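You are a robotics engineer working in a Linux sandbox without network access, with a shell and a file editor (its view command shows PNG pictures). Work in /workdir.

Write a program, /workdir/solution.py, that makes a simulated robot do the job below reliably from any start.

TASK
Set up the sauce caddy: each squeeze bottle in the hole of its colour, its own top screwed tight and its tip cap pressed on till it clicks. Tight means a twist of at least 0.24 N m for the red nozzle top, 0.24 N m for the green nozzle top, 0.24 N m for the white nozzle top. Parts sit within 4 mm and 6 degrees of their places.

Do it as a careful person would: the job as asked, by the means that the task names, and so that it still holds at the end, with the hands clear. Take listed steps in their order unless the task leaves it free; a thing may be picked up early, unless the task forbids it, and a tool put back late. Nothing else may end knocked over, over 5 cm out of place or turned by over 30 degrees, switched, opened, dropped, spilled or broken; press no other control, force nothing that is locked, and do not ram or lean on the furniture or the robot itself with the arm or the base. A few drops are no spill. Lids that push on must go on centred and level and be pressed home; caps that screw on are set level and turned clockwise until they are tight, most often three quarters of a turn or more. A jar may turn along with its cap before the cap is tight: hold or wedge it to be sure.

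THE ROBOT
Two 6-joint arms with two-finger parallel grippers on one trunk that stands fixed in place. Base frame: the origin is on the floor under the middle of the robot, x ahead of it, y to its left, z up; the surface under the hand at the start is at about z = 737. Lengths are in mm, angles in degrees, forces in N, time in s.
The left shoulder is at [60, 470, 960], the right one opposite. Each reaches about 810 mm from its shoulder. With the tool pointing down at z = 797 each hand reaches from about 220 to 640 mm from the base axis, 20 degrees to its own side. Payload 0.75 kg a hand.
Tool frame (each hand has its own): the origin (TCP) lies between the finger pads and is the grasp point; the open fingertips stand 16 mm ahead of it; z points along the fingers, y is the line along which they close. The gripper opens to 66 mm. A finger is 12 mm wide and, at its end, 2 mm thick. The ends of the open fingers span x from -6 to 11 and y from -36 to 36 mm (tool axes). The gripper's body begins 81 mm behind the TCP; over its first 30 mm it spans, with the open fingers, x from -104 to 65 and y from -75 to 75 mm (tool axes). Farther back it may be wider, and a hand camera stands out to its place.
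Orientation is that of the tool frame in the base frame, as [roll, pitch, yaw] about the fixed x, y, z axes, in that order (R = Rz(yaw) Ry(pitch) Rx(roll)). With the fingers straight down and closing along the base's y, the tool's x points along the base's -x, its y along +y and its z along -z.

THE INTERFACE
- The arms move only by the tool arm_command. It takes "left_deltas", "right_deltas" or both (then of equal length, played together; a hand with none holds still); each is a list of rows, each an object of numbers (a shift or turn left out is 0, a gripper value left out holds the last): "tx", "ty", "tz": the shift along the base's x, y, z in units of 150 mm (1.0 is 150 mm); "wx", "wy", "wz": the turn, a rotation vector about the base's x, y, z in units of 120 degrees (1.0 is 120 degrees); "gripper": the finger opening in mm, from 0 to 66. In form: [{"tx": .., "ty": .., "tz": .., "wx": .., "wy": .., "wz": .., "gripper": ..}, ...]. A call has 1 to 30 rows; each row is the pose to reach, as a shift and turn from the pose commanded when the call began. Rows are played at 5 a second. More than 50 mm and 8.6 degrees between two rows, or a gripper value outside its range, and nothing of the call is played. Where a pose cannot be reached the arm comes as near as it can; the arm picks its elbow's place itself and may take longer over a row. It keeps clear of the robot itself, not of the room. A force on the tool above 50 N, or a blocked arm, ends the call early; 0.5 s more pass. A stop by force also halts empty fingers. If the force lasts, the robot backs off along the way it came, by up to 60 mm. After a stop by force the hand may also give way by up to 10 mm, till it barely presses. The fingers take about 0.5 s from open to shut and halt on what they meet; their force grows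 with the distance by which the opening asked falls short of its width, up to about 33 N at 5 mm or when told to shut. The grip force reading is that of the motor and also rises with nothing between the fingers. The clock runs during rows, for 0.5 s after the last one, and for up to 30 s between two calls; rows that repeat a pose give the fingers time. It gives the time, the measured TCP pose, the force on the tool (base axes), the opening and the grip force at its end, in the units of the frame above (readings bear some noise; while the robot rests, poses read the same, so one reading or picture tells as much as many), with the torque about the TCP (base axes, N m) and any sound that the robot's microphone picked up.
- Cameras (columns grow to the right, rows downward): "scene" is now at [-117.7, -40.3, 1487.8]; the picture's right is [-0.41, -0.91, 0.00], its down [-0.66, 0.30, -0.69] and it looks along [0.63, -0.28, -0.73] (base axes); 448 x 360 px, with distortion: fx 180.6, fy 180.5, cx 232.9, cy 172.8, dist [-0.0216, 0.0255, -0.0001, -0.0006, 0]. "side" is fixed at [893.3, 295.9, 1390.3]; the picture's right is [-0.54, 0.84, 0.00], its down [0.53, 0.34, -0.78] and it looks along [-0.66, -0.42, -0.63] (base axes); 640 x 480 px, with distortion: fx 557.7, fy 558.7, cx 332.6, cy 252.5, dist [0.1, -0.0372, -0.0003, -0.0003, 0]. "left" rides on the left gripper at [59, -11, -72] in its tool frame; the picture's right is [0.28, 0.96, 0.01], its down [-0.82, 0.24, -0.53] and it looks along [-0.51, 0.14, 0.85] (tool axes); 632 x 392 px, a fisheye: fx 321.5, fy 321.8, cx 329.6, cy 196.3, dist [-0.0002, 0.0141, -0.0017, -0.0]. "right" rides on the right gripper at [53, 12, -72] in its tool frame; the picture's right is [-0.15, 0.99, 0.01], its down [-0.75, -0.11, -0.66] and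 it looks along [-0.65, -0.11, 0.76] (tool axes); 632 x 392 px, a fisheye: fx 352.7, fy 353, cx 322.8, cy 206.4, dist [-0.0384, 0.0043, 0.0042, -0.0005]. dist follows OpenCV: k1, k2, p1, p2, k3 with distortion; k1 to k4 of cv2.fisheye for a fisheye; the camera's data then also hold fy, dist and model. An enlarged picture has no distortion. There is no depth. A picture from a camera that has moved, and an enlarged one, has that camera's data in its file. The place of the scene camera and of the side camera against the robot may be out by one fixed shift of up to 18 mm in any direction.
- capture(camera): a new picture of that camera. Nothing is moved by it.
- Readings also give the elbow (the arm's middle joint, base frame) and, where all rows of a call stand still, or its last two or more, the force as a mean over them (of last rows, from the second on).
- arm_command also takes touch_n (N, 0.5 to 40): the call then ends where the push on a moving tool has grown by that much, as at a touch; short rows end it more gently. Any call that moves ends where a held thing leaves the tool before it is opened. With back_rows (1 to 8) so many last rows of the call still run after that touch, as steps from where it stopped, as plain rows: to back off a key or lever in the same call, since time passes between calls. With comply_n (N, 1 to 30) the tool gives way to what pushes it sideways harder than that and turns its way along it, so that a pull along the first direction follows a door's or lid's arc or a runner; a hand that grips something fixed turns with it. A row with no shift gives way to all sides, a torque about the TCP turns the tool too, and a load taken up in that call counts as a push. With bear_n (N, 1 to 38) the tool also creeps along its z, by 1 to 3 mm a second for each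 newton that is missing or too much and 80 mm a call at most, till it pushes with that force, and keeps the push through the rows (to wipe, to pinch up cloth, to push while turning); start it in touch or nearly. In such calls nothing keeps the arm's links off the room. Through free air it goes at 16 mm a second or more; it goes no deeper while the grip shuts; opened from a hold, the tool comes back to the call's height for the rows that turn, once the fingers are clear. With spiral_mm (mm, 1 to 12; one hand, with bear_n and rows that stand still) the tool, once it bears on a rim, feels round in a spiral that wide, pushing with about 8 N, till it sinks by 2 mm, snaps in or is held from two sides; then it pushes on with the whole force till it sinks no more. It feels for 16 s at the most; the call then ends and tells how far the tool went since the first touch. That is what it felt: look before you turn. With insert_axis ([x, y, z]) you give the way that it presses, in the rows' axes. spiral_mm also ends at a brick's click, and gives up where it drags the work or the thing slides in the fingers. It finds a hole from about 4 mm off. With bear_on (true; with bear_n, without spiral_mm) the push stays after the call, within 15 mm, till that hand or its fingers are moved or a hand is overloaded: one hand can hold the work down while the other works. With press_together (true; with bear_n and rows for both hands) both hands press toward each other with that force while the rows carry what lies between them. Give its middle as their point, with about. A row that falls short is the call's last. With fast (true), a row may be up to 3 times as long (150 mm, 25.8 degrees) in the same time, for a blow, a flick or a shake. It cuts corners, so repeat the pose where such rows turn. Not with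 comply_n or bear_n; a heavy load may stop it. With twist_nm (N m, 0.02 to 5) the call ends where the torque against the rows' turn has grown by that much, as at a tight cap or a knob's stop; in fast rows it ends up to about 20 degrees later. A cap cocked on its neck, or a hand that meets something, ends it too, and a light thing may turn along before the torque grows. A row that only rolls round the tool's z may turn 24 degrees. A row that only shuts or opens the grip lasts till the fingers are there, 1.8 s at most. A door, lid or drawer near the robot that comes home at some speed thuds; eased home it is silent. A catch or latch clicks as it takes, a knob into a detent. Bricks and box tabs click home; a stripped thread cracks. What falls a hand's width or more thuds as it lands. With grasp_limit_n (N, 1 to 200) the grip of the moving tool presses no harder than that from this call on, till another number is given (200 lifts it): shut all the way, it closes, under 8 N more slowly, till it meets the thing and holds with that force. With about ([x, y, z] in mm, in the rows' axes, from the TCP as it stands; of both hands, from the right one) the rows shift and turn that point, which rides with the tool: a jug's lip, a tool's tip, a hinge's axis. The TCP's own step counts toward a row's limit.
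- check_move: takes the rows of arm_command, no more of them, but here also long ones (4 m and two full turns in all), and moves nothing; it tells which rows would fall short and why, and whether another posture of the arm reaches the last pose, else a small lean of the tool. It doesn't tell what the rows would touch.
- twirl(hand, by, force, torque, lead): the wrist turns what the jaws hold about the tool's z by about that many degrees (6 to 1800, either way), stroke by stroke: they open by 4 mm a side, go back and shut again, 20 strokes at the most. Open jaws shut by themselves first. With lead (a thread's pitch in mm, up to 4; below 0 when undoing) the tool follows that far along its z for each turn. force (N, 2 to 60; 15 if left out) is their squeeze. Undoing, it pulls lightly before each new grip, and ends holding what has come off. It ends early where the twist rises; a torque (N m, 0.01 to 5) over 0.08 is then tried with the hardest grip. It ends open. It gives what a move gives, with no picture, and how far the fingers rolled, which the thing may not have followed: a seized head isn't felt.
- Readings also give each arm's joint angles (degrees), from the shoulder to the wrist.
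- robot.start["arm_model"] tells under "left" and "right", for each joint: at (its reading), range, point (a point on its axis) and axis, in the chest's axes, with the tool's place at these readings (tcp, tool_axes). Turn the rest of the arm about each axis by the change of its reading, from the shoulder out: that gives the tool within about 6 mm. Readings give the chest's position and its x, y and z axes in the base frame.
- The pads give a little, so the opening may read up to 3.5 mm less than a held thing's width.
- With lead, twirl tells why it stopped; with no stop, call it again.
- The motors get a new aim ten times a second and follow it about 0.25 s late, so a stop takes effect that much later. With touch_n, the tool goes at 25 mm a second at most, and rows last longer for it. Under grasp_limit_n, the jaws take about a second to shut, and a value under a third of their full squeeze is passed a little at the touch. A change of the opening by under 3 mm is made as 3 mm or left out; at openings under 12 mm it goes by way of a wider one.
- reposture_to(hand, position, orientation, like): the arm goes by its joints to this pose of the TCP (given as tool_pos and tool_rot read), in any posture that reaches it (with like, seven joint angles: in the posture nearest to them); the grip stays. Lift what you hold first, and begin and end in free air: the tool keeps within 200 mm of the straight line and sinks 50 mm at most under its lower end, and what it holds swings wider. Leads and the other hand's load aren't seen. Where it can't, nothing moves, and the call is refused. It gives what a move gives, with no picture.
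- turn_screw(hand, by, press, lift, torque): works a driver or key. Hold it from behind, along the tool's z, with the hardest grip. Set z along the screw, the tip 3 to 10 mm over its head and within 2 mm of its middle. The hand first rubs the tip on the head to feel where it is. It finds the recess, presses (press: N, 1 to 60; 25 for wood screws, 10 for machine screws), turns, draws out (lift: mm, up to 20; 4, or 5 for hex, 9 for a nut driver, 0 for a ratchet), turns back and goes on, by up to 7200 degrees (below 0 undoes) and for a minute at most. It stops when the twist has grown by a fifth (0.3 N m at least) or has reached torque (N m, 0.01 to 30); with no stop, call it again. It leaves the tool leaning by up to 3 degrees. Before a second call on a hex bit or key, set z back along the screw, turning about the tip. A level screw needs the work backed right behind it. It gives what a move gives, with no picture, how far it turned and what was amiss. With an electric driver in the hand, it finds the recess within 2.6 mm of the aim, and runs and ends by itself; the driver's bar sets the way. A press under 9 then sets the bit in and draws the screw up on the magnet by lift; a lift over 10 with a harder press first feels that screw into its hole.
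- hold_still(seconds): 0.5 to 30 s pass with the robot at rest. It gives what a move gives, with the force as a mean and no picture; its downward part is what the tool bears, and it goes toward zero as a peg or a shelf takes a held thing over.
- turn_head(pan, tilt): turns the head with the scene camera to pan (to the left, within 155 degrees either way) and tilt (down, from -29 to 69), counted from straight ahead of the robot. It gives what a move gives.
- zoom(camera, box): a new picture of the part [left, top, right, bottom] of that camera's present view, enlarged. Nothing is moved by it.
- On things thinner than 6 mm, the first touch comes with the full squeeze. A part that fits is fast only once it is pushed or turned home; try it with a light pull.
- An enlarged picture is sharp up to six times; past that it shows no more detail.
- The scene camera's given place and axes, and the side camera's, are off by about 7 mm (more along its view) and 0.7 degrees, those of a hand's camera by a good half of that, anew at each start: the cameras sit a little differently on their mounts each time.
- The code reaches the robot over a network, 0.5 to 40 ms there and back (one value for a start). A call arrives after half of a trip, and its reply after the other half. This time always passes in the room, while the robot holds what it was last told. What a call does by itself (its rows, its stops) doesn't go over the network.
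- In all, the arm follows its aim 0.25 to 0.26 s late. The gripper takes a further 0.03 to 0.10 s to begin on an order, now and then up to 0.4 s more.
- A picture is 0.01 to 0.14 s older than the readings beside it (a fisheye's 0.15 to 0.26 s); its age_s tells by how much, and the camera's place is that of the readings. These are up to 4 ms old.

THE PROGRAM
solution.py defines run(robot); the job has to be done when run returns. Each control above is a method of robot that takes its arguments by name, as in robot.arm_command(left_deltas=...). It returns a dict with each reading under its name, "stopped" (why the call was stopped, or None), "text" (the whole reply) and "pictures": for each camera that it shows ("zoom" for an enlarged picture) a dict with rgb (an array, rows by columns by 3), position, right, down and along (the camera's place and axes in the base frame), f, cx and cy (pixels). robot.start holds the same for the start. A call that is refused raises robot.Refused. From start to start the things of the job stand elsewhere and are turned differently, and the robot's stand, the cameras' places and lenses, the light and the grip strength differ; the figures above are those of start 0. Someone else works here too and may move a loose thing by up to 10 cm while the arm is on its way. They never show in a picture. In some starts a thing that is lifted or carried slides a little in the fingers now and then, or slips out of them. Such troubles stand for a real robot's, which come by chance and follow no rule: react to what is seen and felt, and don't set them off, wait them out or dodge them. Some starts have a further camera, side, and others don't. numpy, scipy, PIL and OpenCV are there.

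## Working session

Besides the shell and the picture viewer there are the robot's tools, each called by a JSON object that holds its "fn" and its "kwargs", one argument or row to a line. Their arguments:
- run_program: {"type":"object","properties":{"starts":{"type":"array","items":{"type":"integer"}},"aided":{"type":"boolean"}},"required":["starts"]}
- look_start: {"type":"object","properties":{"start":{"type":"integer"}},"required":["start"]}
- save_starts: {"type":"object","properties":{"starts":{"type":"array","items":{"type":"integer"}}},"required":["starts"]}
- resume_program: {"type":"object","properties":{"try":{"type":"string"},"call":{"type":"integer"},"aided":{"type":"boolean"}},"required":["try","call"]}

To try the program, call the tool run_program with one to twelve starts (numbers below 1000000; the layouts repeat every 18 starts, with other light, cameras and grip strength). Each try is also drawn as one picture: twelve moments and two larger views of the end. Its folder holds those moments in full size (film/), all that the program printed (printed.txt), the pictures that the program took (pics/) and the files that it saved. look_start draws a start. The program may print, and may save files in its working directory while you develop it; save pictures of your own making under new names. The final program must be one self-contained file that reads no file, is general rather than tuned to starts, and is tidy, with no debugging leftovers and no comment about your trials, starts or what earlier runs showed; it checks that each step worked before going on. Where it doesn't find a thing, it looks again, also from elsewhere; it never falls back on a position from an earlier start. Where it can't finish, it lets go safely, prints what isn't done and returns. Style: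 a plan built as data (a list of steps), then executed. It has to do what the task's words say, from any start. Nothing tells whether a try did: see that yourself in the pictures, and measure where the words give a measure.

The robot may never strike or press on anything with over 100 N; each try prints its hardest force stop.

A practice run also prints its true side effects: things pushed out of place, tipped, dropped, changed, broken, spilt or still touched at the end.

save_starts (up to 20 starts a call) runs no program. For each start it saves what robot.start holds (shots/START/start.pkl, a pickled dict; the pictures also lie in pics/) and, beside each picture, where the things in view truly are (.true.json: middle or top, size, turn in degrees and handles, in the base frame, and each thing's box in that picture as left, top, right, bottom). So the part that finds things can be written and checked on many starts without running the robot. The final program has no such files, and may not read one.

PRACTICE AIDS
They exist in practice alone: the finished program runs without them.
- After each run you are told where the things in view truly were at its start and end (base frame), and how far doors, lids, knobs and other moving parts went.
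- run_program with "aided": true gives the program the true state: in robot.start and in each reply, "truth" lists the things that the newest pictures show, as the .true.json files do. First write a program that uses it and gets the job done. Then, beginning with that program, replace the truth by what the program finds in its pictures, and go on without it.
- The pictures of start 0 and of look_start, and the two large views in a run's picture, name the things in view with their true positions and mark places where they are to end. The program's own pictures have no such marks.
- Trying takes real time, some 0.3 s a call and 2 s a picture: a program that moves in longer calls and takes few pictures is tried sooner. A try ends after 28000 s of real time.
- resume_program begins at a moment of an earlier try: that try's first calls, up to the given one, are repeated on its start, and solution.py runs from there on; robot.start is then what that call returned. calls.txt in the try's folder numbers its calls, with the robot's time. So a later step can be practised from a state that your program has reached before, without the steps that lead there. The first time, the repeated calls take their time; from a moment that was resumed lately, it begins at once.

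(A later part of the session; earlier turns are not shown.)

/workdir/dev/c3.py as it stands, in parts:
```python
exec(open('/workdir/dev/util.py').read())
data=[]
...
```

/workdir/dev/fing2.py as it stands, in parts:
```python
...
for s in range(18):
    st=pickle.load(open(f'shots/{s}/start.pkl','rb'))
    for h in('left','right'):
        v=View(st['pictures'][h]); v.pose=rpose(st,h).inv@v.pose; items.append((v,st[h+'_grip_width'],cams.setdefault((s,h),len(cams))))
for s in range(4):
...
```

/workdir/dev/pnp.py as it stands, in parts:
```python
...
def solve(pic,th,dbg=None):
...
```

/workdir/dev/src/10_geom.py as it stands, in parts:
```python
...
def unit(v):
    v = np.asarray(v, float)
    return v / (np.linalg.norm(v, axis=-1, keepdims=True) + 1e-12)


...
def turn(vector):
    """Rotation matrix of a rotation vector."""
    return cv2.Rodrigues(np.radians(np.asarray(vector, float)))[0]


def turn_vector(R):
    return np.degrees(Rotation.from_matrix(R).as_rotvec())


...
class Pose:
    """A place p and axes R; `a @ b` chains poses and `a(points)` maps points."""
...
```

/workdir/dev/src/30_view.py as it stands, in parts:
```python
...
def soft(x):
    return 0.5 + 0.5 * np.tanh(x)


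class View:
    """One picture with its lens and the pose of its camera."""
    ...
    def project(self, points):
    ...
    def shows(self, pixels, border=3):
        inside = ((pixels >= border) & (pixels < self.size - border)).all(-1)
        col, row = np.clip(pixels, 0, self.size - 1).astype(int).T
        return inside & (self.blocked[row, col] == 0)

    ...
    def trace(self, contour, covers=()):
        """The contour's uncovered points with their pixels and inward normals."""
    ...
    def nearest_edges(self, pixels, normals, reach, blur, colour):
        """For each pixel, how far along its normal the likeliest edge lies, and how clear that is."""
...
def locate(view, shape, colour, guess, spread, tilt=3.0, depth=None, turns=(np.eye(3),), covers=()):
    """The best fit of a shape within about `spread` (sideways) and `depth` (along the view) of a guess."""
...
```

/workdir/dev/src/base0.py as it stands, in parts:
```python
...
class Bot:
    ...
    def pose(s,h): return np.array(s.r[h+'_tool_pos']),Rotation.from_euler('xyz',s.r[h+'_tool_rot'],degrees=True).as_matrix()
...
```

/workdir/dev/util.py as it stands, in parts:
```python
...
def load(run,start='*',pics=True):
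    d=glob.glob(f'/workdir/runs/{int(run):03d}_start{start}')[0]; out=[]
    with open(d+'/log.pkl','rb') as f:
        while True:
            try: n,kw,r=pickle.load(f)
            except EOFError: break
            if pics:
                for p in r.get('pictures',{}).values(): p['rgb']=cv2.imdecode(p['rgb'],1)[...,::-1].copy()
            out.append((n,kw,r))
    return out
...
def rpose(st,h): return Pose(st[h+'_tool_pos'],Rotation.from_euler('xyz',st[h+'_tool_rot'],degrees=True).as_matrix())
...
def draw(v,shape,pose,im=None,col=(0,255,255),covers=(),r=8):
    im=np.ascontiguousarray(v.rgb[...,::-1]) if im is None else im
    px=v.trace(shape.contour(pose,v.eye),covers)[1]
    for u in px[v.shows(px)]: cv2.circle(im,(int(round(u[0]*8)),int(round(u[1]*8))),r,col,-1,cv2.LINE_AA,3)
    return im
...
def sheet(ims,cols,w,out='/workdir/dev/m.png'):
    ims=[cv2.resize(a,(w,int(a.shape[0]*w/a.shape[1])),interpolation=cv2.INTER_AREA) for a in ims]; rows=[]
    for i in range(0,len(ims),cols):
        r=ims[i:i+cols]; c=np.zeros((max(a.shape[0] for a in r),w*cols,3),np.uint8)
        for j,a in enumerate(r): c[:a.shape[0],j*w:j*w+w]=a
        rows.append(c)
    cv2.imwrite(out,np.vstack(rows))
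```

```bash
cd /workdir
cat > dev/fing3.py <<'EOF'
exec(open('/workdir/dev/util.py').read())
cal={(0,'right'):[-.5,-.2,-12.2,.22,-.5,.22],(1,'left'):[2.4,-.6,-1,-.2,.17,.18],(1,'right'):[-1.9,.9,3.2,.34,.14,.1],(2,'left'):[.3,-.85,-1,.05,.1,.11],(2,'right'):[1.6,2.3,-1,-.1,-.37,.03],(3,'left'):[1.5,-1.9,-5.2,-.1,.14,-.13],(3,'right'):[0,3.4,11.4,-.28,-.07,-.26]}
items=[]
for s in range(18):
    st=pickle.load(open(f'shots/{s}/start.pkl','rb'))
    for h in('left','right'):
        v=View(st['pictures'][h]); items.append((v,rpose(st,h).inv@v.pose,st[h+'_grip_width'],(s,h)))
for s in range(4):
    for n,kw,r in load(5,s):
        if n=='zoom' and kw['camera']!='scene':
            h=kw['camera']; v=View(r['pictures']['zoom']); items.append((v,rpose(r['state'],h).inv@v.pose,r['state'][h+'_grip_width'],(s,h)))
def lines(g,w):
    a,t,x1,x2,x3,a3,x4,y4,a2,zt=g; out=[]
    for sg in(1,-1):
        for A,B,n,inw in[([x1,a,zt],[x2,a2,zt],6,[0,1,-1]),([x2,a2,zt],[x3,a3,-35],20,[1,1,0]),([x1,a+t,zt],[x4,y4,-12],16,[-1,-1,0])]:
            A,B=[(np.array(p)+[0,w/2,0])*[1,sg,1] for p in(A,B)]; P=A+np.outer((np.arange(n)+.7)/(n+.4),B-A); out.append((P,np.tile(unit(B-A),(n,1)),np.tile(np.array(inw)*[1,sg,1],(n,1))))
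    return Contour(*[np.vstack(c) for c in zip(*out)])
class F:
    middle=np.zeros(3); size=50
    def __init__(s,g,w): s.c=lines(g,w)
    def contour(s,pose,eye): return Contour(pose(s.c.points),s.c.tangents@pose.R.T,s.c.inward@pose.R.T)
def P_(y): return Pose(y[:3],turn(y[3:]))
g0=np.array([0,2.1,5.9,-3.5,-21.7,5,11.8,14.1,0,16]); g=g0.copy(); X_={}
for v,m,w,c in items:
    v.cache['dark']=soft((np.log(70)-np.log(cv2.GaussianBlur(v.rgb.max(2).astype(np.float32),(0,0),1)+3))/.3).astype(np.float32)
    v.pose=m; f=locate(v,F(g,w),'dark',Pose(),9,tilt=.3,depth=18); e=m.inv@f.pose.inv@m; X_[c]=np.r_[e.p,turn_vector(e.R)]
    if c in cal: print(c,w,'%.2f'%f.score,X_[c],cal[c])
keys=list(X_); gsd=np.array([1,1,5,5,10,3,5,5,1,2.])
for reach in(9,6,4,3,3,3,3):
    N=len(g)+6*len(keys); A=np.zeros((N,N)); b=np.zeros(N); rs=[]
    A[:len(g),:len(g)]=np.diag(gsd**-2); b[:len(g)]=(g0-g)/gsd**2
    for v,m,w,c in items:
        v.pose=m@P_(X_[c]); P,px,n=v.trace(lines(g,w)); mi,cl=v.nearest_edges(px,n,reach,1.0,'dark'); wt=cl*v.shows(px)/(1+(mi/max(.6,reach/5))**2)*.5
        J=np.zeros((len(P),N)); k=len(g)+6*keys.index(c)
        for j,e in enumerate(np.eye(len(g))): J[:,j]=((v.project(lines(g+.05*e,w).points)-px)*n).sum(1)/.05
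        for j,e in enumerate(np.eye(6)): v.pose=m@P_(X_[c]+.05*e); J[:,k+j]=((v.project(P)-px)*n).sum(1)/.05
        v.pose=m@P_(X_[c]); A+=J.T@(J*wt[:,None]); b+=J.T@(wt*mi); rs+=list(mi[cl>.5])
    for i,c in enumerate(keys):
        k=len(g)+6*i; mu,sd=(np.array(cal[c]),np.array([.7,.7,1,.12,.12,.12])) if c in cal else (np.zeros(6),np.array([2,2,7,.3,.3,.3]))
        A[k:k+6,k:k+6]+=np.diag(sd**-2); b[k:k+6]+=(mu-X_[c])/sd**2
    d=np.linalg.solve(A,b); g+=d[:len(g)]
    for i,c in enumerate(keys): X_[c]=X_[c]+d[len(g)+6*i:][:6]
    print(g,np.median(np.abs(rs)))
print('sd',np.sqrt(np.diag(np.linalg.inv(A)))[:len(g)])
for c in cal: print(c,X_[c]-cal[c])
x=np.array(list(X_.values())); print('mean',x.mean(0),'sd',x.std(0),'max',abs(x).max(0))
sheet([draw(v,F(g,w),Pose()) for v,m,w,c in items[36:44]],4,480)
EOF
python3 dev/fing3.py
```

```text
(0, 'right') 66.0 0.82 [ -1.14   1.18 -10.09   0.07  -0.1    0.2 ] [-0.5, -0.2, -12.2, 0.22, -0.5, 0.22]
(1, 'left') 66.0 0.56 [ 4.68  0.04  6.96  0.01 -0.17  0.48] [2.4, -0.6, -1, -0.2, 0.17, 0.18]
(1, 'right') 66.0 0.73 [-1.47  2.38  3.32 -0.02  0.07  0.01] [-1.9, 0.9, 3.2, 0.34, 0.14, 0.1]
(2, 'left') 65.9 0.74 [-0.33  0.9  -0.82 -0.06  0.11  0.04] [0.3, -0.85, -1, 0.05, 0.1, 0.11]
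(2, 'right') 65.9 0.79 [-0.26  3.3   2.86  0.03  0.15  0.09] [1.6, 2.3, -1, -0.1, -0.37, 0.03]
(3, 'left') 66.0 0.79 [ 1.5   0.39 -4.71 -0.08 -0.    0.07] [1.5, -1.9, -5.2, -0.1, 0.14, -0.13]
(3, 'right') 66.0 0.87 [ 1.1   6.22 11.83 -0.17 -0.07 -0.09] [0, 3.4, 11.4, -0.28, -0.07, -0.26]
(0, 'right') 66.0 0.86 [ -0.49   1.24 -10.11   0.07  -0.35   0.21] [-0.5, -0.2, -12.2, 0.22, -0.5, 0.22]
(0, 'right') 30.0 0.86 [ -1.07   1.14 -10.27   0.26  -0.16   0.17] [-0.5, -0.2, -12.2, 0.22, -0.5, 0.22]
(1, 'left') 66.0 0.82 [ 1.68  0.98  0.39 -0.06  0.04 -0.34] [2.4, -0.6, -1, -0.2, 0.17, 0.18]
(1, 'left') 29.9 0.78 [ 1.32  0.83  0.19 -0.12  0.17 -0.23] [2.4, -0.6, -1, -0.2, 0.17, 0.18]
(1, 'right') 66.0 0.84 [-1.32  1.75  3.19 -0.13 -0.01  0.04] [-1.9, 0.9, 3.2, 0.34, 0.14, 0.1]
(1, 'right') 29.9 0.84 [-1.21  2.17  3.14  0.04  0.    0.08] [-1.9, 0.9, 3.2, 0.34, 0.14, 0.1]
(2, 'left') 65.9 0.85 [-0.99  1.06 -0.47 -0.07  0.24 -0.03] [0.3, -0.85, -1, 0.05, 0.1, 0.11]
(2, 'left') 30.0 0.83 [-0.79  1.17 -0.93  0.    0.21  0.02] [0.3, -0.85, -1, 0.05, 0.1, 0.11]
(2, 'right') 65.9 0.82 [-0.22  3.31  2.63 -0.13  0.06  0.01] [1.6, 2.3, -1, -0.1, -0.37, 0.03]
(2, 'right') 30.0 0.87 [-0.38  3.61  2.3   0.11  0.15  0.07] [1.6, 2.3, -1, -0.1, -0.37, 0.03]
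(3, 'left') 66.0 0.89 [ 1.19  0.26 -4.84 -0.11 -0.05  0.06] [1.5, -1.9, -5.2, -0.1, 0.14, -0.13]
(3, 'left') 30.0 0.87 [ 1.46  0.59 -5.07  0.05 -0.03  0.01] [1.5, -1.9, -5.2, -0.1, 0.14, -0.13]
(3, 'right') 66.0 0.81 [ 0.9   6.12 12.15 -0.19 -0.01 -0.04] [0, 3.4, 11.4, -0.28, -0.07, -0.26]
(3, 'right') 30.0 0.91 [ 1.28  6.24 11.6  -0.2  -0.22 -0.1 ] [0, 3.4, 11.4, -0.28, -0.07, -0.26]
[ -0.05   2.1    8.41  -1.3  -19.44   4.98  14.02  14.09  -0.1   15.52] 0.24343124777078629
[ -0.06   2.07   8.48  -1.28 -19.42   4.98  14.02  14.07  -0.12  15.4 ] 0.19776639342308044
[ -0.07   2.07   8.51  -1.28 -19.4    4.97  14.02  14.07  -0.12  15.36] 0.1921839565038681
[ -0.07   2.07   8.52  -1.28 -19.38   4.96  14.02  14.07  -0.12  15.34] 0.18259620666503906
[ -0.07   2.08   8.52  -1.28 -19.36   4.95  14.02  14.07  -0.12  15.33] 0.17359130084514618
[ -0.07   2.1    8.52  -1.28 -19.35   4.94  14.02  14.07  -0.12  15.32] 0.16875765472650528
[ -0.07   2.11   8.52  -1.28 -19.35   4.94  14.03  14.08  -0.12  15.32] 0.16509902477264404
sd [0.05 0.21 0.29 0.29 0.36 0.06 0.27 0.23 0.04 0.34]
(0, 'right') [-0.34 -0.12  0.62 -0.    0.06 -0.03]
(1, 'left') [-0.31 -0.4   0.13  0.03  0.07 -0.34]
(1, 'right') [-0.09 -0.16 -1.13 -0.02 -0.09 -0.07]
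(2, 'left') [-0.34  0.29 -0.8  -0.02  0.01  0.03]
(2, 'right') [-2.03 -0.62  2.37  0.09  0.09 -0.  ]
(3, 'left') [ 0.38  0.46 -0.57 -0.   -0.04  0.14]
(3, 'right') [ 0.53  0.83 -0.58 -0.   -0.11  0.06]
mean [ 0.4   0.06  1.2  -0.02  0.02  0.02] sd [2.22 2.25 5.81 0.13 0.14 0.18] max [ 4.67  6.07 13.16  0.32  0.44  0.45]
```

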